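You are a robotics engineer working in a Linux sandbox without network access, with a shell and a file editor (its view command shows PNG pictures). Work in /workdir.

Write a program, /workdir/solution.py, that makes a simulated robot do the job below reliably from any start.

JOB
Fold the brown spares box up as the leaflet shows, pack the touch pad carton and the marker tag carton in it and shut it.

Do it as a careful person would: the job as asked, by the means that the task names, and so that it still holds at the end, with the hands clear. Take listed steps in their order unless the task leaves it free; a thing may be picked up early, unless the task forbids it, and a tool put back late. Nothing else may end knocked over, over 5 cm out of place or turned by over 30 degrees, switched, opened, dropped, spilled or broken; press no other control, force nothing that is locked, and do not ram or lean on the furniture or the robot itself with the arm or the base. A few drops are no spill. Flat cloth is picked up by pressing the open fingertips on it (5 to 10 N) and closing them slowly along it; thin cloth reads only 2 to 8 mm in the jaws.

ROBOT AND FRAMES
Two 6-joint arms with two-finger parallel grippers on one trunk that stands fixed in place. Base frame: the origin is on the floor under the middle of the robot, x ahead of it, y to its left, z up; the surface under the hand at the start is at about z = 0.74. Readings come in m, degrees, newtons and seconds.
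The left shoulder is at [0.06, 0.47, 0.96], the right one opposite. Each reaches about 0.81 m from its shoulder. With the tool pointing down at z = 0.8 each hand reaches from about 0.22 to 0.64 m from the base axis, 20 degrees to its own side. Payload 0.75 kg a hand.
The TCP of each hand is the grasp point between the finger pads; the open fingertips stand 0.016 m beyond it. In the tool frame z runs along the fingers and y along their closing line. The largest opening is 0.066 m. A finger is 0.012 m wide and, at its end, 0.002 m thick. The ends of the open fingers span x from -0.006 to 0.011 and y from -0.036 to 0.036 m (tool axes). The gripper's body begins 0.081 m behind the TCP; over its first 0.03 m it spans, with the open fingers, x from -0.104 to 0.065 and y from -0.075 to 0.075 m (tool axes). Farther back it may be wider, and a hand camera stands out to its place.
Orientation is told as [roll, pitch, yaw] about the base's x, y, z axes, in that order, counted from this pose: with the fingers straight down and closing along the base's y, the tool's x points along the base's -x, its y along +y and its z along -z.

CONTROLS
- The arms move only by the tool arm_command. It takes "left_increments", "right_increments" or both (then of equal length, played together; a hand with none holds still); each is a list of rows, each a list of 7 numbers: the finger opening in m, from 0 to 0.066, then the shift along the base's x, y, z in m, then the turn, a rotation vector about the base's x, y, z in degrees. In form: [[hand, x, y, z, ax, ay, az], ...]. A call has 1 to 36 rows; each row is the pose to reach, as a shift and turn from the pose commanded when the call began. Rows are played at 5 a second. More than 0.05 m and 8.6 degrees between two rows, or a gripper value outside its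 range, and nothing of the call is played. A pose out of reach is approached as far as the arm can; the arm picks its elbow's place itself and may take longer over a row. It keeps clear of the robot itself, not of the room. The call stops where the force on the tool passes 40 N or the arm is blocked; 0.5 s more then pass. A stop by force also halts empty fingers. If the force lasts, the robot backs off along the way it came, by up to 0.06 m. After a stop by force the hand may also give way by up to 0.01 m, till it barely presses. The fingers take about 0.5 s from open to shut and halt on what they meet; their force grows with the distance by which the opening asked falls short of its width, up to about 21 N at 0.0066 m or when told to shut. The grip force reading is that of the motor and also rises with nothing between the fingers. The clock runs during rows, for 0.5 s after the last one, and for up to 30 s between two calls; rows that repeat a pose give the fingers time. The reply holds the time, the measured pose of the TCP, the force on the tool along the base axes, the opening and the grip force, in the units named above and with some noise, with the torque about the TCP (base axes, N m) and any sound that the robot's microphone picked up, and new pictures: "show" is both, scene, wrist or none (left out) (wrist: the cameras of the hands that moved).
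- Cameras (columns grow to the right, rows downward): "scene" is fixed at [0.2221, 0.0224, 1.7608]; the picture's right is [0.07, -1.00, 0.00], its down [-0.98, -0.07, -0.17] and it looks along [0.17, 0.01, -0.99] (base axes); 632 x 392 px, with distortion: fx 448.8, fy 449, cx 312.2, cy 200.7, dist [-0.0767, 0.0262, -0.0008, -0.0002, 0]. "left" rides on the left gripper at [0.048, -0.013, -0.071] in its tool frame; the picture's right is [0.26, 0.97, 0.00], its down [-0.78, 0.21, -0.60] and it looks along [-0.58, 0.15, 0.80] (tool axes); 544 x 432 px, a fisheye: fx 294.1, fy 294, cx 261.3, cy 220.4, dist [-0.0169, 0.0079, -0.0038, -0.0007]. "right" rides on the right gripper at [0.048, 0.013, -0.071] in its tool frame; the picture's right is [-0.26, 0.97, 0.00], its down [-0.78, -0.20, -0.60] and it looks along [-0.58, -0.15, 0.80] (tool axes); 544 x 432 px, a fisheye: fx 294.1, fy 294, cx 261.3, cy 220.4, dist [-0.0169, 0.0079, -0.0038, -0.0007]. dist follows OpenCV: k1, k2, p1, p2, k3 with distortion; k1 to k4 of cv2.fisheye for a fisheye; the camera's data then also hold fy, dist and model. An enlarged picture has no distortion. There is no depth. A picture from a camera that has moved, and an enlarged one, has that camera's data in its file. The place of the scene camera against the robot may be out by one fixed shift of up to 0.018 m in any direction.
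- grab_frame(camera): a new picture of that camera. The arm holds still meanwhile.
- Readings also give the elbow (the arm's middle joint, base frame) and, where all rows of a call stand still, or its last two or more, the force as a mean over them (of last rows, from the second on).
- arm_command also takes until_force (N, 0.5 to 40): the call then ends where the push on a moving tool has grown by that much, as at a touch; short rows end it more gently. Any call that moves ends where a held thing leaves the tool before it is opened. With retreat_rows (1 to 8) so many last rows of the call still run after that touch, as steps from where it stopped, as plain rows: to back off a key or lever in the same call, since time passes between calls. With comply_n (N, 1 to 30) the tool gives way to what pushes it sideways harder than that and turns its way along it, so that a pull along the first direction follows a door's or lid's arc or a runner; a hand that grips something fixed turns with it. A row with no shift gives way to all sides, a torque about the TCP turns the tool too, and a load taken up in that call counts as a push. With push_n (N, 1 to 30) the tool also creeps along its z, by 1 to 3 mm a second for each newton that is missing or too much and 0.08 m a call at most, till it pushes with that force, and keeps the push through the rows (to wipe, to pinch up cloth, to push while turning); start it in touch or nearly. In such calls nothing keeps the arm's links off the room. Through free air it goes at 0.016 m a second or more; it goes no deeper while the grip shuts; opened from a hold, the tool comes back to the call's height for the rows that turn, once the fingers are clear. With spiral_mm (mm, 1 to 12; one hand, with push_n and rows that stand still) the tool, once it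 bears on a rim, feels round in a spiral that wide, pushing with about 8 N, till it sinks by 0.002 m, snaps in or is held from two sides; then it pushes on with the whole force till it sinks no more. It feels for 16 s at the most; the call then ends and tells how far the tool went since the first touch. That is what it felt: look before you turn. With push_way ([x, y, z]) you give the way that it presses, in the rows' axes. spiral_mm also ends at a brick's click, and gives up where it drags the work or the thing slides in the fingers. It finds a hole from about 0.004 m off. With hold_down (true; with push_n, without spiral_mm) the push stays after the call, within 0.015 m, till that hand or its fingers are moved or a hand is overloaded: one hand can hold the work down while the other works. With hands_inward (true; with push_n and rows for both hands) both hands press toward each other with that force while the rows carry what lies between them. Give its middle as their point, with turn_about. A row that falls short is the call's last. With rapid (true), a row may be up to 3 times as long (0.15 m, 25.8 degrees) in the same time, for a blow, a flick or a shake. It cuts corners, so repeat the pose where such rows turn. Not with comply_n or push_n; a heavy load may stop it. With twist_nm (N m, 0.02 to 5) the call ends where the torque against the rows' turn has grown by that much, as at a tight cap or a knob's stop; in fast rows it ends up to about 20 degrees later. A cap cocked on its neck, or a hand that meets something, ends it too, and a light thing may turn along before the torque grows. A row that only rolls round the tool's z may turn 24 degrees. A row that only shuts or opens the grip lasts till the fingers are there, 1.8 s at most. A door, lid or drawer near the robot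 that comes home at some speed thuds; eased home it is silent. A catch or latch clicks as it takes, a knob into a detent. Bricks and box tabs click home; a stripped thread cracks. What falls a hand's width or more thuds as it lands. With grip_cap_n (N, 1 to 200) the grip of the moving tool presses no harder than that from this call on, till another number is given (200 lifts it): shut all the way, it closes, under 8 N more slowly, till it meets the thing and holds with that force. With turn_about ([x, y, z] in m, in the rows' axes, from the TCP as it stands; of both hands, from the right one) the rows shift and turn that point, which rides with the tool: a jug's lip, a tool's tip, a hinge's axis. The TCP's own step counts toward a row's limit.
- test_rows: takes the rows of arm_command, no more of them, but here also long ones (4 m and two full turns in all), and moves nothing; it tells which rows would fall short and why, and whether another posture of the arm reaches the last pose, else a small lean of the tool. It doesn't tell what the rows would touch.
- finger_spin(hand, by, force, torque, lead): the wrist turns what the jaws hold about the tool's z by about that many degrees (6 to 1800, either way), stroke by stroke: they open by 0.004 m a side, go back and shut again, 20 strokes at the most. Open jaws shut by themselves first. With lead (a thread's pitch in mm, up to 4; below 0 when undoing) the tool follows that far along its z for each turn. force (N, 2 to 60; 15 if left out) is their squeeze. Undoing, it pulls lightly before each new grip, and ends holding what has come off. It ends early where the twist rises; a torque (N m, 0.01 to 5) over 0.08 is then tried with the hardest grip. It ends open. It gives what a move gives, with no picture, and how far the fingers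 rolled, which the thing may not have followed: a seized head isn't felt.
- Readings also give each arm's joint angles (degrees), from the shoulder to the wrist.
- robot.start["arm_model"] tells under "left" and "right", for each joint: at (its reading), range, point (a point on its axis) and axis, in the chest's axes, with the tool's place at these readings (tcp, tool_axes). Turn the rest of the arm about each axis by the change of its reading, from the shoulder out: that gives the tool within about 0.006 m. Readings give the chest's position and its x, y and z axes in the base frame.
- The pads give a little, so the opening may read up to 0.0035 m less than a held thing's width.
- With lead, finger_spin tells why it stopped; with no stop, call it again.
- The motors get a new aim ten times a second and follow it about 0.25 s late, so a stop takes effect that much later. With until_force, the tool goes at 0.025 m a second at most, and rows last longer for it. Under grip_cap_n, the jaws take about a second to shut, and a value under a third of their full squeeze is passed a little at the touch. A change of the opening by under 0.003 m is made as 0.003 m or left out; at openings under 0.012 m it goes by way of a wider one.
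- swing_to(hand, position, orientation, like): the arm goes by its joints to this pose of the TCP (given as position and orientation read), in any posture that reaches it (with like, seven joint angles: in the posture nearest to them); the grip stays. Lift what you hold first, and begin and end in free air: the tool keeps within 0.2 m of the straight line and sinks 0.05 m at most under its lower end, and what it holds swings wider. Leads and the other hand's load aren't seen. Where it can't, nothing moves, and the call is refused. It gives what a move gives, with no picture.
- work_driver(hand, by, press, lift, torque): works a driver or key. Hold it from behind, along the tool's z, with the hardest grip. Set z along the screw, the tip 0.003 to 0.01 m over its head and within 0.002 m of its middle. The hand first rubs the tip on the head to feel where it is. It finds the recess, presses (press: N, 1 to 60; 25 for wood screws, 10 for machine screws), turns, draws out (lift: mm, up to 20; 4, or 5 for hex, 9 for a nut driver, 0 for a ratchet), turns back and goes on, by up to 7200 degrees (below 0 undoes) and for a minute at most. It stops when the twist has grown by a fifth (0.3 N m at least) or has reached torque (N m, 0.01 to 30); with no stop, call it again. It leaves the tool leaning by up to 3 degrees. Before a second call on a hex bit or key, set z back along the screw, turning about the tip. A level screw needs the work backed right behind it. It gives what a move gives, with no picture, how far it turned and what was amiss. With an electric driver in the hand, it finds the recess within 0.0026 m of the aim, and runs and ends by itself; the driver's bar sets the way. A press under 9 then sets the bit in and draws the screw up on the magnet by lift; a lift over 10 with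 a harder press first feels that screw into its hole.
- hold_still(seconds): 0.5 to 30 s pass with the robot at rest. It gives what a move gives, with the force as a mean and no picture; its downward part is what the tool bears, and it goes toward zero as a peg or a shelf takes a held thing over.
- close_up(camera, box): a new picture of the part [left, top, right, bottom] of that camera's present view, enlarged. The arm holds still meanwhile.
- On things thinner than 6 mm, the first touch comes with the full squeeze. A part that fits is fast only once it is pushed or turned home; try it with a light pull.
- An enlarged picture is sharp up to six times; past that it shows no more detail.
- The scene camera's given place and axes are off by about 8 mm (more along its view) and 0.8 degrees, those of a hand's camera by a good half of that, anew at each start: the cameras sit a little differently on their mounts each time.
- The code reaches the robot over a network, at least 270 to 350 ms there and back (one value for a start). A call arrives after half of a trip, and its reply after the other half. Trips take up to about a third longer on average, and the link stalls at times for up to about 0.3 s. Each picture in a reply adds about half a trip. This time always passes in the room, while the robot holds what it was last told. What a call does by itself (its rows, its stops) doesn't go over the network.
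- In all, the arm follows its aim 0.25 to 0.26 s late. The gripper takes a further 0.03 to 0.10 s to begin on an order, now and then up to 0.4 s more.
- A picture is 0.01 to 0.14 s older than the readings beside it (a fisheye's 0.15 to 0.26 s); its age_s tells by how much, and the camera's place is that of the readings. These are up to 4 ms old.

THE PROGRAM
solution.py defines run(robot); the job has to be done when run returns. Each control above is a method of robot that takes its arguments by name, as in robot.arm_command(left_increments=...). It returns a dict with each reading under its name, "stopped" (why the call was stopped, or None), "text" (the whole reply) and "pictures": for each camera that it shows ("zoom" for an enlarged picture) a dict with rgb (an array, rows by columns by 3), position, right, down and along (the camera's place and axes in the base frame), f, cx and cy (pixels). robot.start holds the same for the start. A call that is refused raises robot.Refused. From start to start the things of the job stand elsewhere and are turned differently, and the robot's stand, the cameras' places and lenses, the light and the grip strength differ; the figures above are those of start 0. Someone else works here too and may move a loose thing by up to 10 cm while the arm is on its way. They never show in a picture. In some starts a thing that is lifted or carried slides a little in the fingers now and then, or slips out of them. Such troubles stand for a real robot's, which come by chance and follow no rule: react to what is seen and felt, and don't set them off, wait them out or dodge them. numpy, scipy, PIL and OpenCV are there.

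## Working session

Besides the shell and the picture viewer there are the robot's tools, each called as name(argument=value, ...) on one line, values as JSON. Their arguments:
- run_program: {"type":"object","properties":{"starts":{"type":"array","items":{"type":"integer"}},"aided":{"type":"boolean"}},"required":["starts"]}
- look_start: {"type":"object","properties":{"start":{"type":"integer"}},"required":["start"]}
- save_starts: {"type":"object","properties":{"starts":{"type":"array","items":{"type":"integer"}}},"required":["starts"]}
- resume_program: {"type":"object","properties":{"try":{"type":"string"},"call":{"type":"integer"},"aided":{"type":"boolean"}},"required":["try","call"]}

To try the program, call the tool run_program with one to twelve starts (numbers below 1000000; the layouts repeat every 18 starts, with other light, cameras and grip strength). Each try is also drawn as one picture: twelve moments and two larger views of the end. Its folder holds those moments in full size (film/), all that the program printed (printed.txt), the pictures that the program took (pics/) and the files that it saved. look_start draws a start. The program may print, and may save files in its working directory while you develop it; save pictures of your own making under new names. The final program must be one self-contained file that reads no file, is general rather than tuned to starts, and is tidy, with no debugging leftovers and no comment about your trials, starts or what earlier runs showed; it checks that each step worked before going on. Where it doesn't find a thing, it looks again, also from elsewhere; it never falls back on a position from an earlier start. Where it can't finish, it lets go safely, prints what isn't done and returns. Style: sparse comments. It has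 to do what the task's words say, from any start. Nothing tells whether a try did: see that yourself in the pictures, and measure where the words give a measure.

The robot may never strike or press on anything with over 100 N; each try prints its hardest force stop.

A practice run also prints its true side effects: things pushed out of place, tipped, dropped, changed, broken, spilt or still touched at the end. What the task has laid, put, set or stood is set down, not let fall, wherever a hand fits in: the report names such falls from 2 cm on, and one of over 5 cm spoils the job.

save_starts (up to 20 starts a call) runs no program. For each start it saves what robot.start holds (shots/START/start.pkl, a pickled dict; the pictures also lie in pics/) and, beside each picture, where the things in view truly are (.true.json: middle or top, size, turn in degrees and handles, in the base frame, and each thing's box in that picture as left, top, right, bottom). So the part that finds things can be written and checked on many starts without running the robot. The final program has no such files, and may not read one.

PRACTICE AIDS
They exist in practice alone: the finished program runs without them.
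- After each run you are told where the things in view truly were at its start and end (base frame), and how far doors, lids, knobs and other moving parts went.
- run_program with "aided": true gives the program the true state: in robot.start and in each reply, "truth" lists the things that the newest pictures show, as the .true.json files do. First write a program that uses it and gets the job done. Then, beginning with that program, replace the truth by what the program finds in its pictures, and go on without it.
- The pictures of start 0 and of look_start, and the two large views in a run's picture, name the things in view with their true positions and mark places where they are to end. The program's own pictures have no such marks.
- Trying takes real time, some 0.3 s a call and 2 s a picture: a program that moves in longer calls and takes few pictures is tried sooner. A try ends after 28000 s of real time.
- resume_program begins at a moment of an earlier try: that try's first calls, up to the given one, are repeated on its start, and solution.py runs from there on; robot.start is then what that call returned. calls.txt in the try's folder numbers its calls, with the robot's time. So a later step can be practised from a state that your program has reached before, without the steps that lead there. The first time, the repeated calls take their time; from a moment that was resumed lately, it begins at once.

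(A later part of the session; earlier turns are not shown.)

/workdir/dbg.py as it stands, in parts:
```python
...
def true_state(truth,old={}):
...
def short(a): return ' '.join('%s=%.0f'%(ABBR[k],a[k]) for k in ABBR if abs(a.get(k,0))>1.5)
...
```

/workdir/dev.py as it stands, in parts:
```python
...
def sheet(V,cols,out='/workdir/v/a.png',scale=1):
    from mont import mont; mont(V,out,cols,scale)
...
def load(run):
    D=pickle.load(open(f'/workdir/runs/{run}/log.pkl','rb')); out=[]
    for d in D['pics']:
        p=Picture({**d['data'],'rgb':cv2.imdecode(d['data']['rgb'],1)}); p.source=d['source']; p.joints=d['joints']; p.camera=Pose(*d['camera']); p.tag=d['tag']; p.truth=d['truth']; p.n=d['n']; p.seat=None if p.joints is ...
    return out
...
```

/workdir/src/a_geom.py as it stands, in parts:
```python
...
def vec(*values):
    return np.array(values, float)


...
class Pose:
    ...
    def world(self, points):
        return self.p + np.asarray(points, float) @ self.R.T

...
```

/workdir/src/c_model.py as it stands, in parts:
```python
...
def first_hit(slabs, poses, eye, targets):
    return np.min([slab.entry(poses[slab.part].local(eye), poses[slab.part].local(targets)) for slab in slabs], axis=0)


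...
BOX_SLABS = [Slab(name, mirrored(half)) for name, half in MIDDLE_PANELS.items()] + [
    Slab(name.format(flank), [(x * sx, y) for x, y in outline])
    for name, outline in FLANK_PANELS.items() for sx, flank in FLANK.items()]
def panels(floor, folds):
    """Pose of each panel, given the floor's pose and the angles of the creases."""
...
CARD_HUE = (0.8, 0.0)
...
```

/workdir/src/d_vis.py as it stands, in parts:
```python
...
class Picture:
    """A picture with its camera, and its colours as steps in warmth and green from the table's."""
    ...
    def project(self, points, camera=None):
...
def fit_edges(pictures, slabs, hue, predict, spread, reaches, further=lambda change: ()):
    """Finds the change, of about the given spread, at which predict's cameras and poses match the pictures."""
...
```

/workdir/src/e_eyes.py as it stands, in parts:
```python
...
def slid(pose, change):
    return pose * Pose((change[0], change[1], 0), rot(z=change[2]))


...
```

```bash
cd /workdir; cat dbg.py m.py dev.py; ls runs | tail -30
```

```text
# ---- development only ----
import pickle, os
np.set_printoptions(precision=1, suppress=True, linewidth=200)
SHORT={'left side':'near side','right side':'far side','left front ear':'near front ear','right front ear':'far front ear','left back ear':'near back ear','right back ear':'far back ear','front wall':'front wall','wall top':'wall top','inner wall':'inner wall','back wall':'back wall','lid':'lid','left lid wing':'near wing','right lid wing':'far wing','lid flap':'flap'}
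ABBR={'near side':'Ns','far side':'Fs','near front ear':'NF','far front ear':'FF','near back ear':'NB','far back ear':'FB','front wall':'fw','wall top':'wt','inner wall':'iw','back wall':'bw','lid':'lid','near wing':'Nw','far wing':'Fw','flap':'fl'}
MID={'far side':(110.6,0),'near side':(-110.6,0),'far front ear':(110.6,-118),'near front ear':(-110.6,-118),'far back ear':(110,115.6),'near back ear':(-110,115.6),'front wall':(0,-115.6),'wall top':(0,-143),'inner wall':(0,-170),'back wall':(0,115.6),'lid':(0,226.2),'flap':(0,332.5)}
def true_state(truth,old={}):
    T={t['name']:t for t in truth or []}; b=T.get('brown spares box')
    if not b: return None,{}
    a={v:T['brown spares box '+k]['now'] for k,v in SHORT.items() if 'brown spares box '+k in T}; C={v:vec(*T['brown spares box '+k]['centre'])*1e3 for k,v in SHORT.items() if 'brown spares box '+k in T}
    c0=vec(*b['centre'])*1e3
    if 'lid' in a and 'back wall' not in a:
        c=C['lid']-c0; v=complex(c@vec(-sin(b['yaw']),cos(b['yaw']),0)-91.6,c[2])/(48.1+86.5*np.exp(1j*np.radians(a['lid']))); a['back wall']=float(np.degrees(np.angle(v)))
    F=panels(Pose(),a); P=[vec(0,0)]; Q=[c0[:2]]
    def known(k): return k=='floor' or (k in a and known(CREASES[k][0]))
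    for k in MID:
        if k in C and known(k): P.append(F[k].world((*MID[k],1.5))[:2]); Q.append(C[k][:2])
    P=np.array(P)@[1,1j]; Q=np.array(Q)@[1,1j]
    z=((Q-Q.mean())*np.conj(P-P.mean())).sum()+1e4*np.exp(1j*np.radians(b['yaw'])); z/=abs(z); c=Q.mean()-z*P.mean()
    return Pose.on_table(c.real,c.imag,np.degrees(np.angle(z))),a
def xyz(P): return vec(*P.p[:2],heading(P.R[:,0]))
def short(a): return ' '.join('%s=%.0f'%(ABBR[k],a[k]) for k in ABBR if abs(a.get(k,0))>1.5)
class Spy:
    def __init__(s,robot): s.r=robot; s.start=dict(robot.start,pictures={'scene':{**RESUME['scene'],'rgb':np.full((392,632,3),128,np.uint8)}}) if RESUME else robot.start; s.Refused=robot.Refused; s.n=RESUME['n'] if RESUME else 0; s.truth=robot.start.get('truth'); s.time=robot.start['time']; s.angles=dict(RESUME['job'][1]) if RESUME else {}; s.last={}
    def __getattr__(s,k):
        def f(**kw):
            r=getattr(s.r,k)(**kw); s.n+=1; s.truth=r.get('truth') or s.truth; s.time=r.get('time',s.time)
            s.angles.update(true_state(r.get('truth'))[1])
            if TRACE and k!='close_up': trace(s,k,kw,r)
            if r.get('stopped'): print('  #%d STOP'%s.n,r['stopped'][:90])
            if 'heard' in r['text']: print('  #%d'%s.n,re.findall('heard:.*',r['text']))
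            return r
        return f
PICS=[]; STATES={}; TAG=['']
_develop=Eyes.develop
def develop(self,source,data):
    p=_develop(self,source,data)
    if not DRY and JOB[0]: PICS.append(dict(tag=TAG[0],n=self.robot.n,source=source,data={**data,'rgb':cv2.imencode('.png',data['rgb'])[1]},joints=getattr(p,'joints',None),camera=(p.camera.p,p.camera.R),truth=self.robot.truth,angles=dict(self.robot.angles),gauge=(GAUGE[0].p,GAUGE[0].R),belief=((JOB[0].box.p,JOB[0].box.R),dict(JOB[0].folds))))
    return p
Eyes.develop=develop
DRY=False; RESUME=None; TRACE=True; JOB=[None]; GAUGE=[Pose()]; LINES=[]
def trace(s,k,kw,r):
    j=JOB[0]; P,a=true_state(r.get('truth'))
    if DRY or not j or P is None: return
    B=GAUGE[0]*P; t='#%d t%.0f %s %s'%(s.n,s.time,TAG[0],xyz(B)); old=j.arms.reply; j.arms.reply=r
    for h in HANDS:
        if h+'_increments' in kw: t+=' %s%s o%.1f F%s'%(h[0].upper(),B.local(j.arms.tip(h)),j.arms.gap(h),np.round(vec(*r[h+'_contact_force'])@B.R).astype(int))
    j.arms.reply=old; b=[x for x in r['truth'] if x['name']=='brown spares box'][0]
    LINES.append(t+(' tilt%.0f'%b['tilt'] if b['tilt']>0.8 else '')+' '+short({k:v for k,v in a.items() if abs(v-s.last.get(k,0))>1 and not s.last.update({k:v})}))
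def save_state(j,name):
    A=j.arms; STATES[name]=dict(n=j.eyes.robot.n,job=((j.box.p,j.box.R),dict(j.folds),j.things,(j.home.p,j.home.R)),error=A.error,mount=j.eyes.mount,moving=dict(A.moving),gauge=(GAUGE[0].p,GAUGE[0].R),
        sent={h:(P.p,P.R) for h,P in A.sent.items()},goal={h:vars(w) for h,w in A.goal.items()},heard=A.heard,scene={**j.eyes.scene.data,'rgb':None})
def load_state(j):
    S=RESUME; A=j.arms; j.box,j.folds,j.things=Pose(*S['job'][0]),dict(S['job'][1]),S['job'][2]; A.error,j.eyes.mount,A.moving,A.heard=S['error'],S['mount'],S['moving'],S['heard']; GAUGE[0]=Pose(*S['gauge']); j.home=Pose(*S['job'][3]) if len(S['job'])>3 else WORK_PLACE
    A.sent={h:Pose(*v) for h,v in S['sent'].items()}; A.asked={h:(P,66) for h,P in A.sent.items()}; A.unsure=False; A.goal={h:Way(**v) for h,v in S['goal'].items()}
def true_carton(j,carton,near=None,pictures=None):
    if near is None and not DRY: j.eyes.overview(); j.eyes.close_up(BASE.world([(x, y, 0) for x in (180, 720) for y in (-450, 140)]))
    T=[t for t in j.eyes.robot.truth if t['name']==carton.name]
    if not T: print('  no truth for',carton.name); return near
    P=GAUGE[0]*Pose.on_table(T[0]['centre'][0]*1e3,T[0]['centre'][1]*1e3,T[0]['yaw']); print(' ',carton.name,xyz(P))
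    return P.turned(180) if near is not None and P.R[:,0]@near.R[:,0]<0 else P
def use_truth(j,pictures=None):
    if DRY: return
    j.box=GAUGE[0]*true_state(j.eyes.robot.truth)[0]; j.folds.update(j.eyes.robot.angles)

_run=run
def run(robot):
    try: main(Spy(robot))
    finally:
        if not DRY: pickle.dump(dict(pics=PICS,states=STATES),open('log.pkl','wb')); open('trace.txt','w').write('\n'.join(LINES))
_run=run
def run(robot):
    try: main(Spy(robot))
    finally:
        if not DRY: pickle.dump(dict(pics=PICS,states=STATES),open('log.pkl','wb')); open('trace.txt','w').write('\n'.join(LINES))
Job.measure=use_truth; Job.find_carton=Job.check_carton=true_carton
def main(robot):
    j=JOB[0]=Job(robot); f=j.folds
    def placed(): return j.home is not WORK_PLACE and abs(j.box.p-j.home.p).max()<9 and abs(xyz(j.box)[2])<2.5
    steps=[('drag',j.drag,placed)]
    for sx in (1,-1): steps+=[('prise%+d'%sx,lambda sx=sx:j.prise_side(sx),lambda sx=sx:j.folds[FLANK[sx]+' side']>15),('side%+d'%sx,lambda sx=sx:j.raise_side(sx),lambda sx=sx:j.folds[FLANK[sx]+' side']>78)]
    steps+=[('ear%+d%+d'%e,lambda e=e:j.fold_ear(*e),lambda e=e:j.folds[f'{FLANK[e[0]]} {END[e[1]]} ear']>72) for e in ((1,1),(1,-1),(-1,1),(-1,-1))]
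    steps+=[('front',j.roll_front,lambda:j.folds['front wall']>80),('seat',j.seat_front,lambda:DRY or 'click' in j.arms.heard),('back',j.raise_back,lambda:j.folds['back wall']>25)]
    steps+=[('wing%+d'%sx,lambda sx=sx:j.fold_wing(sx),lambda sx=sx:j.folds[FLANK[sx]+' wing']>76) for sx in (1,-1)]+[('flap',j.fold_flap,lambda:j.folds['flap']>30)]
    steps+=[('pack0',lambda:j.pack(CARTONS[0],35),None),('pack1',lambda:j.pack(CARTONS[1],-35),None),('shut',j.shut,None),('press',j.press_lid,None)]
    if RESUME and RESUME['name']=='press': steps[-1:]=[('press',j.reopen,None),('flap2',j.fold_flap,None),('shut2',j.shut,None),('press2',j.press_lid,None)]
    names=[s[0] for s in steps]
    if RESUME: load_state(j); steps=steps[names.index(RESUME['name']):names.index(RESUME['last'])+1 if RESUME['last'] else None]
    else:
        j.arms.take_over(); TAG[0]='cal'; j.find_blank()
        if not DRY: GAUGE[0]=j.box*true_state(robot.truth)[0].inverse()
        TAG[0]='cal.'; j.survey()
    if DRY and globals().get('SKIP'):
        j.drag(); j.survey(); j.folds.update({k:88 for k in CREASES}); j.folds.update({'back wall':38,'lid':0,'flap':56 if SKIP!='flap' else 0}); steps=steps[names.index(SKIP):]
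    for name,act,done in steps:
        save_state(j,name)
        for k in range(5 if name=='drag' else 3 if done else 1):
            if done and done(): break
            TAG[0]=name
            try: act()
            except Trouble as t: print('  trouble',t); j.let_go()
            TAG[0]=name+'.'; j.survey(); LINES.append('== %s #%d %s %s'%(name,robot.n,xyz(j.box),short(j.folds)))
            if k or name[:4] in('drag','shut','pres','flap'): print(LINES[-1])
        if done and not done(): print('FAILED',name); return
"offline helpers"
import pickle,json,os,sys,time,glob
for _f in sorted(glob.glob('/workdir/src/[a-g]_*.py')): exec(compile(open(_f).read(),_f,'exec'))
np.set_printoptions(precision=2,suppress=True,linewidth=200)
TRUE={int(k):v for k,v in json.load(open('/workdir/true_pose.json')).items()} if isinstance(json.load(open('/workdir/true_pose.json')),dict) else json.load(open('/workdir/true_pose.json'))
def xyz(P): return vec(*P.p[:2],heading(P.R[:,0]))
def draw(pic,contours=(),scale=1):
    v=cv2.resize(cv2.cvtColor(pic.data['rgb'],cv2.COLOR_RGB2BGR),None,fx=scale,fy=scale,interpolation=cv2.INTER_CUBIC)
    for c in contours:
        for p,f,s in zip(c.pixels,c.found,c.shift): cv2.circle(v,tuple(((p+.5)*scale).astype(int)),1,((0,255,0) if abs(s)<1 else (0,255,255)) if f else (0,0,255),-1)
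    return v
def sheet(V,cols,out='/workdir/v/a.png',scale=1):
    from mont import mont; mont(V,out,cols,scale)
exec(open('/workdir/dbg.py').read().split('class Spy')[0])
def load(run):
    D=pickle.load(open(f'/workdir/runs/{run}/log.pkl','rb')); out=[]
    for d in D['pics']:
        p=Picture({**d['data'],'rgb':cv2.imdecode(d['data']['rgb'],1)}); p.source=d['source']; p.joints=d['joints']; p.camera=Pose(*d['camera']); p.tag=d['tag']; p.truth=d['truth']; p.n=d['n']; p.seat=None if p.joints is None else tool_pose(p.source,p.joints).inverse()*p.given; out.append(p)
    return out
class FakeArms: 
    def __init__(s): s.error={h:np.zeros(14) for h in HANDS}
033_start0
034_start0
035_start0
036_start0
037_start0
039_start0
039_start14
039_start7
040_start4
040_start7
041_start4
042_start4
043_start11
043_start14
043_start17
044_start12
044_start14
044_start17
045_start14
046_start14
047_start14
048_start14
049_start2
049_start5
049_start9
050_start9
051_start9
052_start5
053_start5
054_start5
```

```bash
cd /workdir; cat mont.py; python - <<'E'
import pickle,glob
for f in sorted(glob.glob('runs/04[3-9]*/log.pkl')+glob.glob('runs/05*/log.pkl')):
    D=pickle.load(open(f,'rb')); P=D['pics']
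    tags=[]
    for p in P:
        if not tags or tags[-1][0]!=p['tag']: tags.append([p['tag'],0])
        tags[-1][1]+=1
    print(f,len(P),list(P[0].keys())[-3:] if P else '',' '.join('%s%d'%(t,n) if t.endswith('.') else '' for t,n in tags))
E
```

```text
import sys,cv2,numpy as np
def mont(files,out,cols=2,scale=1.0,label=True):
    ims=[cv2.imread(f) if isinstance(f,str) else f for f in files]
    if label:
        for f,im in zip(files,ims):
            if isinstance(f,str): cv2.putText(im,f.split('/')[-1][:-4],(4,16),0,0.55,(0,255,255),2)
    h=max(i.shape[0] for i in ims); w=max(i.shape[1] for i in ims)
    rows=(len(ims)+cols-1)//cols
    M=np.zeros((rows*h,cols*w,3),np.uint8)
    for k,i in enumerate(ims):
        M[k//cols*h:k//cols*h+i.shape[0],k%cols*w:k%cols*w+i.shape[1]]=i
    if scale!=1: M=cv2.resize(M,None,fx=scale,fy=scale,interpolation=cv2.INTER_AREA if scale<1 else cv2.INTER_CUBIC)
    cv2.imwrite(out,M)
if __name__=='__main__':
    mont(sys.argv[4:],sys.argv[1],int(sys.argv[2]),float(sys.argv[3]))
runs/043_start11/log.pkl 95 ['angles', 'gauge', 'belief']   drag.2  drag2.2  prise+1.2  side+1.2  prise-1.2  side-1.2  ear+1+1.2  ear+1-1.2  ear-1+1.2  ear-1-1.2  front.2  seat.2  back.2  wing+1.2  wing-1.2  flap.2  pack0.2  pack1.2  shut.2
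runs/043_start14/log.pkl 26 ['angles', 'gauge', 'belief']   drag.2  drag2.2
runs/043_start17/log.pkl 69 ['angles', 'gauge', 'belief']   drag.2  drag2.2  prise+1.2  side+1.2  prise-1.2  side-1.2  ear+1+1.2  ear+1-1.2  ear-1+1.2  ear-1-1.2  front.2  seat.2  back.2
runs/044_start12/log.pkl 122 ['angles', 'gauge', 'belief']  cal.3  drag.3  drag.3  drag.3  prise+1.3  side+1.3  prise-1.3  side-1.3  ear+1+1.3  ear+1-1.3  ear-1+1.3  ear-1-1.3  front.3  back.3  wing+1.3  wing-1.3  flap.3  pack0.3  pack1.3  shut.3  press.3
runs/044_start14/log.pkl 139 ['angles', 'gauge', 'belief']  cal.3  drag.3  drag.3  drag.3  drag.3  drag.3  prise+1.3  prise+1.3  side+1.3  prise-1.3  side-1.3  ear+1+1.3  ear+1-1.3  ear-1+1.3  ear-1-1.3  front.3  back.3  wing+1.3  wing-1.3  flap.3  pack0.3  pack1.3  shut.3  press.3
runs/044_start17/log.pkl 124 ['angles', 'gauge', 'belief']  cal.3  drag.3  drag.3  drag.3  prise+1.3  side+1.3  prise-1.3  side-1.3  ear+1+1.3  ear+1-1.3  ear-1+1.3  ear-1-1.3  front.3  back.3  wing+1.3  wing-1.3  flap.3  pack0.3  pack1.3  shut.3  press.3
runs/045_start14/log.pkl 19 ['angles', 'gauge', 'belief']  press.3  flap2.3  shut2.3  press2.3
runs/046_start14/log.pkl 19 ['angles', 'gauge', 'belief']  press.3  flap2.3  shut2.3  press2.3
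runs/047_start14/log.pkl 19 ['angles', 'gauge', 'belief']  press.3  flap2.3  shut2.3  press2.3
runs/048_start14/log.pkl 19 ['angles', 'gauge', 'belief']  press.3  flap2.3  shut2.3  press2.3
runs/049_start2/log.pkl 96 ['angles', 'gauge', 'belief']  cal.3  drag.3  drag.3  prise+1.3  prise+1.3  side+1.3  prise-1.3  side-1.3  ear+1+1.3  ear+1-1.3  ear-1+1.3  ear-1-1.3  front.3  back.3  back.3  back.3
runs/049_start5/log.pkl 86 ['angles', 'gauge', 'belief']  cal.3  drag.3  drag.3  prise+1.3  side+1.3  prise-1.3  side-1.3  ear+1+1.3  ear+1-1.3  ear-1+1.3  ear-1-1.3  front.3  front.3  front.3
runs/049_start9/log.pkl 46 ['angles', 'gauge', 'belief']  cal.3  drag.3  drag.3  prise+1.3  prise+1.3  prise+1.3
runs/050_start9/log.pkl 0  
runs/051_start9/log.pkl 40 ['angles', 'gauge', 'belief']  prise+1.3  side+1.3  prise-1.3  side-1.3  ear+1+1.3  ear+1-1.3  ear-1+1.3  ear-1-1.3
runs/052_start5/log.pkl 5 ['angles', 'gauge', 'belief']  front.3
runs/053_start5/log.pkl 15 ['angles', 'gauge', 'belief']  front.3  front.3  front.3
runs/054_start5/log.pkl 10 ['angles', 'gauge', 'belief']  front.3  front.3
```

```bash
cd /workdir; cat >> dev.py <<'E'
def load2(run,want=lambda tag:True):
    "groups of pictures taken together: dict(tag,pics,true pose,true angles,belief pose,belief folds)"
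    D=pickle.load(open(f'/workdir/runs/{run}/log.pkl','rb')); out=[]
    for d in D['pics']:
        if not want(d['tag']): continue
        p=Picture({**d['data'],'rgb':cv2.imdecode(d['data']['rgb'],1)}); p.source=d['source']; p.joints=d['joints']; p.camera=Pose(*d['camera']); p.n=d['n']
        if not out or out[-1]['tag']!=d['tag'] or p.source in [q.source for q in out[-1]['pics']] or d['n']-out[-1]['n']>4: out.append(dict(run=run,tag=d['tag'],pics=[]))
        P=true_state(d['truth'])[0]
        out[-1]['pics'].append(p); out[-1].update(n=d['n'],pose=P and Pose(*d['gauge'])*P,angles=d['angles'],box=Pose(*d['belief'][0]),folds=d['belief'][1],truth=d['truth'],gauge=Pose(*d['gauge']))
    return out
def wire(pic,pose,folds,scale=1,colour=(0,255,0),v=None):
    if v is None: v=cv2.resize(cv2.cvtColor(pic.data['rgb'],cv2.COLOR_RGB2BGR),None,fx=scale,fy=scale,interpolation=cv2.INTER_CUBIC)
    P=panels(pose,folds); X=np.vstack([P[s.part].world(s.points) for s in BOX_SLABS]); X=X[first_hit(BOX_SLABS,P,pic.camera.p,X)>0.998]
    for p in pic.project(X): cv2.circle(v,tuple(((p+.5)*scale).astype(int)),0,colour,-1)
    return v
E
rm -f v/a.png; python - <<'E'
from dev import *
G=load2('044_start17',lambda t:t in('side-1.','ear-1-1.','front.'))
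V=[cv2.cvtColor(p.data['rgb'],cv2.COLOR_RGB2BGR) for g in G for p in g['pics']]
print([v.shape for v in V])
V=[cv2.resize(v,None,fx=544/v.shape[1],fy=544/v.shape[1],interpolation=cv2.INTER_AREA) for v in V]
sheet(V,3)
E
```

```text
[(432, 544, 3), (432, 544, 3), (389, 632, 3), (432, 544, 3), (432, 544, 3), (389, 632, 3), (432, 544, 3), (432, 544, 3), (389, 632, 3)]
```

View /workdir/v/a.png

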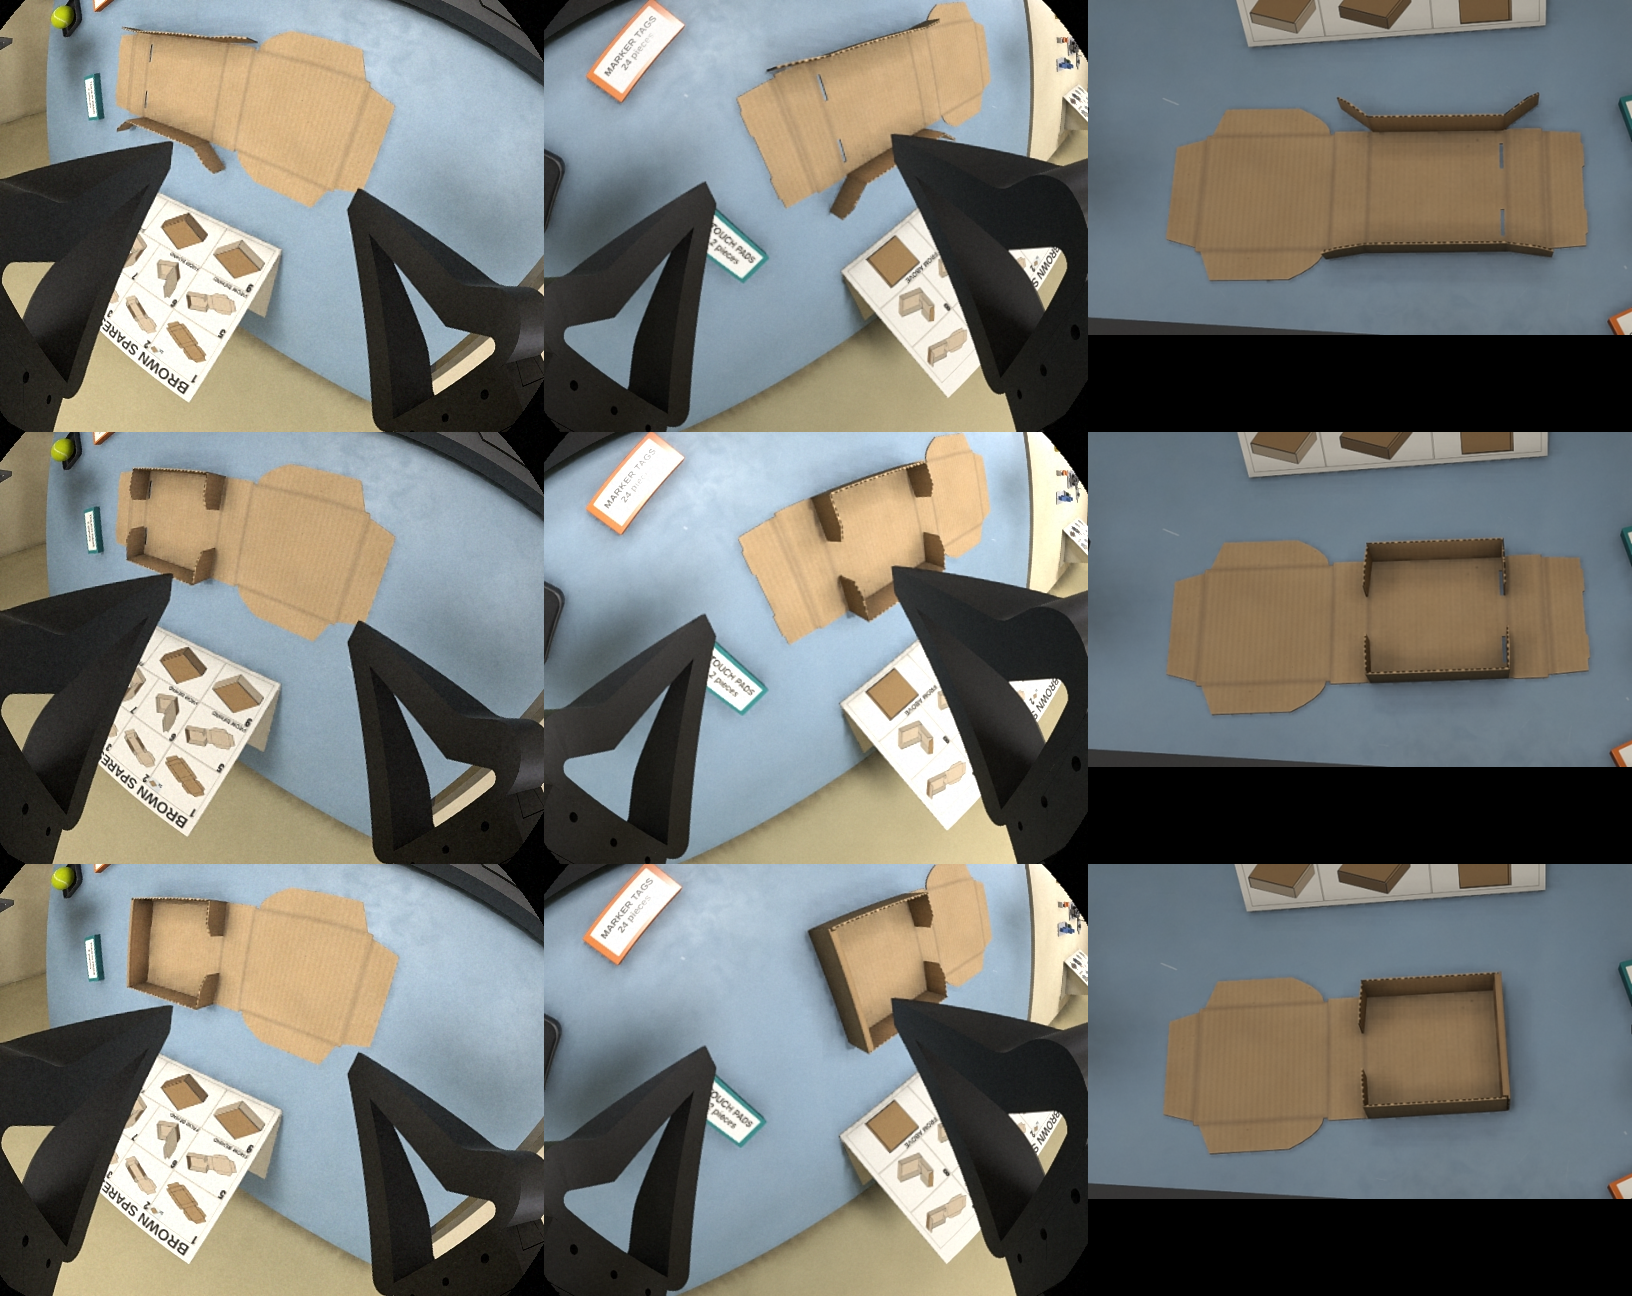

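```bash
cd /workdir; cat > t.py <<'E'
from dev import *
for run in sys.argv[1:]:
    print(run)
    for g in load2(run,lambda t:t.endswith('.')):
        if g['pose'] is None: continue
        out=''
        for p in g['pics']:
            ch,cs=fit_edges([p],BOX_SLABS,CARD_HUE,lambda c:([p.camera],panels(slid(g['pose'],c),g['angles'])),vec(5,5,2),(6,3))
            c=cs[0]; out+=' | %s %3d/%3d %.2f'%(np.array2string(ch,formatter={'float':lambda v:'%5.1f'%v}),c.found.sum(),len(c.found),np.median(abs(c.shift[c.found])) if c.found.any() else 9)
        print('%-9s'%g['tag'],out)
E
time python t.py 044_start17 044_start12 049_start5
```

```text
044_start17
cal.       | [  0.3  -0.1   0.0] 189/218 0.12 | [  0.6  -0.3   0.0] 180/197 0.11 | [  0.2   0.1   0.0] 196/278 0.08
drag.      | [ -0.8   0.3  -0.1] 257/277 0.14 | [  0.6  -0.1  -0.2] 194/213 0.25 | [  0.5   0.2  -0.1] 279/280 0.19
drag.      | [  1.0  -0.3   0.1] 261/276 0.19 | [  0.8  -0.2  -0.1] 220/241 0.20 | [  0.5   0.2  -0.2] 279/280 0.22
drag.      | [  0.1  -0.5  -0.1] 259/277 0.19 | [  0.9  -0.3  -0.2] 250/271 0.23 | [  0.5   0.2  -0.1] 279/280 0.23
prise+1.   | [  0.8   0.1   0.1] 262/278 0.14 | [  0.4  -0.4  -0.0] 218/241 0.11 | [  0.3  -0.3  -0.1] 279/280 0.14
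side+1.    | [  0.2  -0.1  -0.0] 298/301 0.23 | [  0.9  -0.5  -0.2] 246/272 0.33 | [  0.2   0.0  -0.2] 311/312 0.42
prise-1.   | [  0.6   0.4   0.1] 294/302 0.30 | [  0.4  -0.6   0.0] 264/297 0.24 | [ -0.5  -0.4  -0.1] 308/309 0.29
side-1.    | [ -0.3   0.6   0.1] 277/295 0.37 | [  0.8  -0.3  -0.1] 250/282 0.36 | [  0.5  -0.3   0.0] 308/310 0.32
ear+1+1.   | [  0.5   0.3   0.0] 262/294 0.24 | [  0.6  -1.0  -0.0] 225/252 0.47 | [  0.5  -0.6   0.0] 287/289 0.31
ear+1-1.   | [  0.6   0.1   0.1] 255/274 0.28 | [  0.6  -0.8  -0.0] 222/249 0.38 | [  0.4  -0.6   0.0] 270/272 0.28
ear-1+1.   | [  0.6   0.6   0.2] 256/273 0.32 | [  0.5  -0.1   0.0] 241/268 0.36 | [  0.4  -0.3   0.1] 268/271 0.24
ear-1-1.   | [  0.6   0.2   0.1] 260/267 0.27 | [  0.8  -0.5  -0.0] 223/244 0.51 | [  0.2  -0.6   0.0] 261/262 0.22
front.     | [  0.2   0.6   0.1] 285/286 0.28 | [  1.6   0.6   0.3] 186/205 0.43 | [  0.6  -0.5   0.1] 239/240 0.20
back.      | [  1.6   0.3   0.1] 270/285 0.43 | [  1.3   0.7   0.1] 158/238 0.22 | [ -0.2  -0.5   0.0] 235/237 0.50
wing+1.    | [  0.5   1.7   0.1] 282/287 0.37 | [  1.4   1.0   0.3] 162/235 0.30 | [ -0.2  -0.1   0.2] 235/237 0.54
wing-1.    | [  1.5   1.2   0.2] 284/287 0.35 | [  1.6   0.8   0.2] 156/228 0.34 | [  0.6  -0.4   0.3] 266/266 0.50
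flap.      | [  1.4  -0.1   0.2] 310/314 0.54 | [  1.4   0.9   0.2] 157/228 0.35 | [  0.6  -0.4   0.3] 265/265 0.42
pack0.     | [  1.4   0.4   0.1] 311/313 0.50 | [  1.5   1.0   0.2] 156/228 0.32 | [  0.4  -0.5   0.3] 265/265 0.42
pack1.     | [  1.2  -0.1   0.0] 312/312 0.63 | [  1.3   1.1   0.1] 159/230 0.33 | [  0.5  -0.7   0.2] 264/265 0.34
shut.      | [  1.4  -1.0   0.1] 245/249 0.29 | [  2.6  -0.3  -0.6] 132/168 0.44 | [ -0.1  -0.8  -0.2] 178/178 0.50
press.     | [  2.0  -0.5   0.2] 224/225 0.75 | [  1.7   0.4  -0.2] 163/184 0.41 | [  1.1  -0.9  -0.2] 151/152 0.67
044_start12
cal.       | [ -0.5  -0.3   0.0] 271/277 0.22 | [ -0.7   0.3   0.1] 206/224 0.12 | [ -0.1  -0.1   0.0] 158/277 0.09
drag.      | [  0.9  -0.3   0.2] 261/276 0.14 | [ -0.2   0.1   0.1] 254/272 0.14 | [  0.3   0.1   0.1] 207/278 0.09
drag.      | [  1.2  -0.4   0.2] 267/276 0.16 | [ -0.3  -0.1   0.2] 254/272 0.17 | [  0.4   0.0   0.1] 206/278 0.08
drag.      | [  1.1  -0.4   0.1] 266/276 0.14 | [ -0.3   0.1   0.1] 253/271 0.24 | [  0.5  -0.4   0.1] 205/278 0.12
prise+1.   | [  1.0   0.1   0.2] 271/278 0.16 | [ -0.2   0.4   0.2] 223/243 0.13 | [  0.3   0.2   0.2] 190/279 0.11
side+1.    | [  0.5   0.1   0.2] 286/300 0.22 | [ -0.3   0.3   0.2] 228/258 0.17 | [  0.2   0.1   0.1] 195/298 0.12
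prise-1.   | [  0.6   0.0   0.2] 287/301 0.30 | [ -0.6   0.1   0.2] 241/272 0.32 | [ -0.1   0.6   0.1] 201/298 0.15
side-1.    | [  0.7  -0.1   0.1] 265/293 0.20 | [ -0.4   0.5   0.0] 238/275 0.41 | [  0.3  -0.2   0.1] 182/296 0.20
ear+1+1.   | [  0.4   0.1   0.2] 259/294 0.21 | [ -0.5   0.2   0.1] 221/244 0.18 | [  0.3   0.1   0.1] 175/290 0.11
ear+1-1.   | [ -0.1  -0.3   0.1] 255/271 0.31 | [ -1.6  -0.4   0.2] 221/243 0.44 | [ -0.1   0.6   0.1] 175/269 0.12
ear-1+1.   | [  0.4   0.2   0.3] 261/270 0.31 | [ -0.8   0.1   0.1] 237/262 0.34 | [  0.1   0.6   0.1] 179/267 0.13
ear-1-1.   | [  0.4   0.2   0.2] 267/267 0.37 | [ -0.4   0.1   0.2] 224/242 0.47 | [  0.0   0.6   0.1] 172/257 0.14
front.     | [ -0.8   0.2  -0.0] 286/286 0.43 | [  0.4   0.8   0.4] 187/203 0.55 | [  1.1   0.7   0.3] 183/284 0.09
back.      | [  1.3   0.5   0.3] 284/285 0.48 | [  0.2   1.3   0.3] 160/240 0.17 | [  0.1   0.7   0.1] 125/278 0.22
wing+1.    | [  1.2   1.3   0.4] 286/286 0.36 | [  0.3   1.8   0.5] 166/238 0.29 | [ -0.1   1.1   0.2] 135/277 0.19
wing-1.    | [  1.1   0.7   0.2] 297/297 0.39 | [  0.3   1.9   0.2] 162/230 0.31 | [ -0.3   0.8   0.1] 133/278 0.16
flap.      | [  1.4   0.4   0.3] 321/322 0.51 | [  0.7   1.8   0.2] 163/230 0.43 | [ -0.1   0.4   0.1] 136/300 0.24
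pack0.     | [  1.2   0.0   0.3] 320/320 0.49 | [ -0.2   1.5   0.2] 162/228 0.41 | [ -0.2   0.4   0.1] 134/300 0.25
pack1.     | [  0.9  -1.8   0.1] 313/313 0.41 | [  1.5   1.5  -0.4] 164/228 0.43 | [  1.1   0.1   0.3] 120/300 0.26
shut.      | [  0.6  -0.8   0.2] 252/252 0.48 | [  0.1   1.0  -0.2] 136/165 0.55 | [  0.0   0.2   0.2] 126/246 0.15
press.     | [  0.9  -1.1   0.5] 225/225 0.68 | [ -0.3   0.8  -0.3] 167/185 0.64 | [ -0.4   2.1   0.4] 103/225 0.24
049_start5
cal.       | [  0.0  -0.6   0.0] 274/277 0.18 | [ -0.2   0.2   0.1] 198/208 0.14 | [  0.1  -0.1   0.0] 268/280 0.09
drag.      | [  1.4  -1.2   0.1] 267/276 0.14 | [ -0.1  -0.1   0.0] 253/270 0.10 | [ -0.1   0.0  -0.0] 268/279 0.10
drag.      | [  0.4  -0.9  -0.0] 228/276 0.13 | [ -0.3  -0.1  -0.0] 211/272 0.26 | [ -0.2   0.1  -0.1] 227/280 0.09
prise+1.   | [  0.2  -0.5   0.1] 224/277 0.13 | [ -0.1   0.0   0.1] 205/268 0.16 | [ -0.1   0.0   0.1] 225/280 0.07
side+1.    | [ -0.2  -0.9  -0.1] 233/293 0.21 | [ -0.8  -0.0  -0.0] 217/278 0.36 | [ -0.2   0.1  -0.1] 235/296 0.16
prise-1.   | [ -0.2  -0.6   0.1] 279/291 0.27 | [ -0.2  -0.4   0.1] 259/273 0.28 | [ -0.3  -0.4   0.0] 285/294 0.16
side-1.    | [  0.5  -1.0  -0.0] 268/291 0.17 | [  0.1   0.3   0.0] 264/279 0.16 | [ -0.0   0.2  -0.0] 271/303 0.14
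ear+1+1.   | [  0.0  -0.7   0.1] 262/290 0.18 | [ -0.4   0.5   0.1] 239/268 0.22 | [ -0.0  -0.1   0.1] 263/297 0.16
ear+1-1.   | [  0.0  -0.5   0.0] 265/273 0.24 | [  0.4   0.1   0.0] 253/268 0.25 | [  0.1  -0.4   0.0] 260/284 0.16
ear-1+1.   | [  0.8  -0.7   0.0] 270/274 0.20 | [  0.1   0.4   0.0] 245/263 0.17 | [ -0.0  -0.0  -0.0] 268/285 0.13
ear-1-1.   | [  0.0  -0.5   0.0] 270/270 0.27 | [ -0.1  -0.2   0.0] 246/261 0.30 | [ -0.2   0.0  -0.0] 261/271 0.16
front.     | [ -0.7  -1.6  -0.2] 287/292 0.23 | [  0.1   1.3  -0.1] 194/235 0.45 | [ -0.1   0.2  -0.1] 280/289 0.18
front.     | [  0.5  -0.4   0.3] 258/279 0.67 | [  0.3  -0.4   0.2] 175/210 0.34 | [  0.0  -0.1   0.0] 256/274 0.15
front.     | [ -1.1  -1.0  -0.1] 267/280 0.50 | [  0.1   0.7  -0.1] 209/239 0.42 | [ -0.1   0.1  -0.1] 290/290 0.17
real	0m16.773s
user	0m16.517s
sys	0m0.424s
```

```bash
cd /workdir; rm -f v/a.png; python - <<'E'
from dev import *
G=load2('044_start17',lambda t:t in('pack1.','press.'))
V=[]
for g in G:
    print(short(g['angles']))
    for p in g['pics']:
        P=panels(g['pose'],g['angles']); X=p.project(np.vstack([P[s.part].world(s.points) for s in BOX_SLABS])); lo=np.maximum(X.min(0)-10,0).astype(int); hi=(X.max(0)+10).astype(int)
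        s=int(max(1,min(4,560//(hi-lo).max())+0))+0; s=2 if s<2 else s
        v=wire(p,g['pose'],g['angles'],s)[lo[1]*s:hi[1]*s,lo[0]*s:hi[0]*s]; V.append(v[:600,-640:].copy())
sheet(V,3)
E
```

```text
Ns=90 Fs=90 NF=90 FF=90 NB=87 FB=88 fw=89 wt=83 iw=96 bw=37 Nw=85 Fw=85 fl=45
Ns=89 Fs=90 NF=90 FF=90 NB=89 FB=89 fw=89 wt=83 iw=96 bw=87 lid=93 Nw=88 Fw=88 fl=87
```

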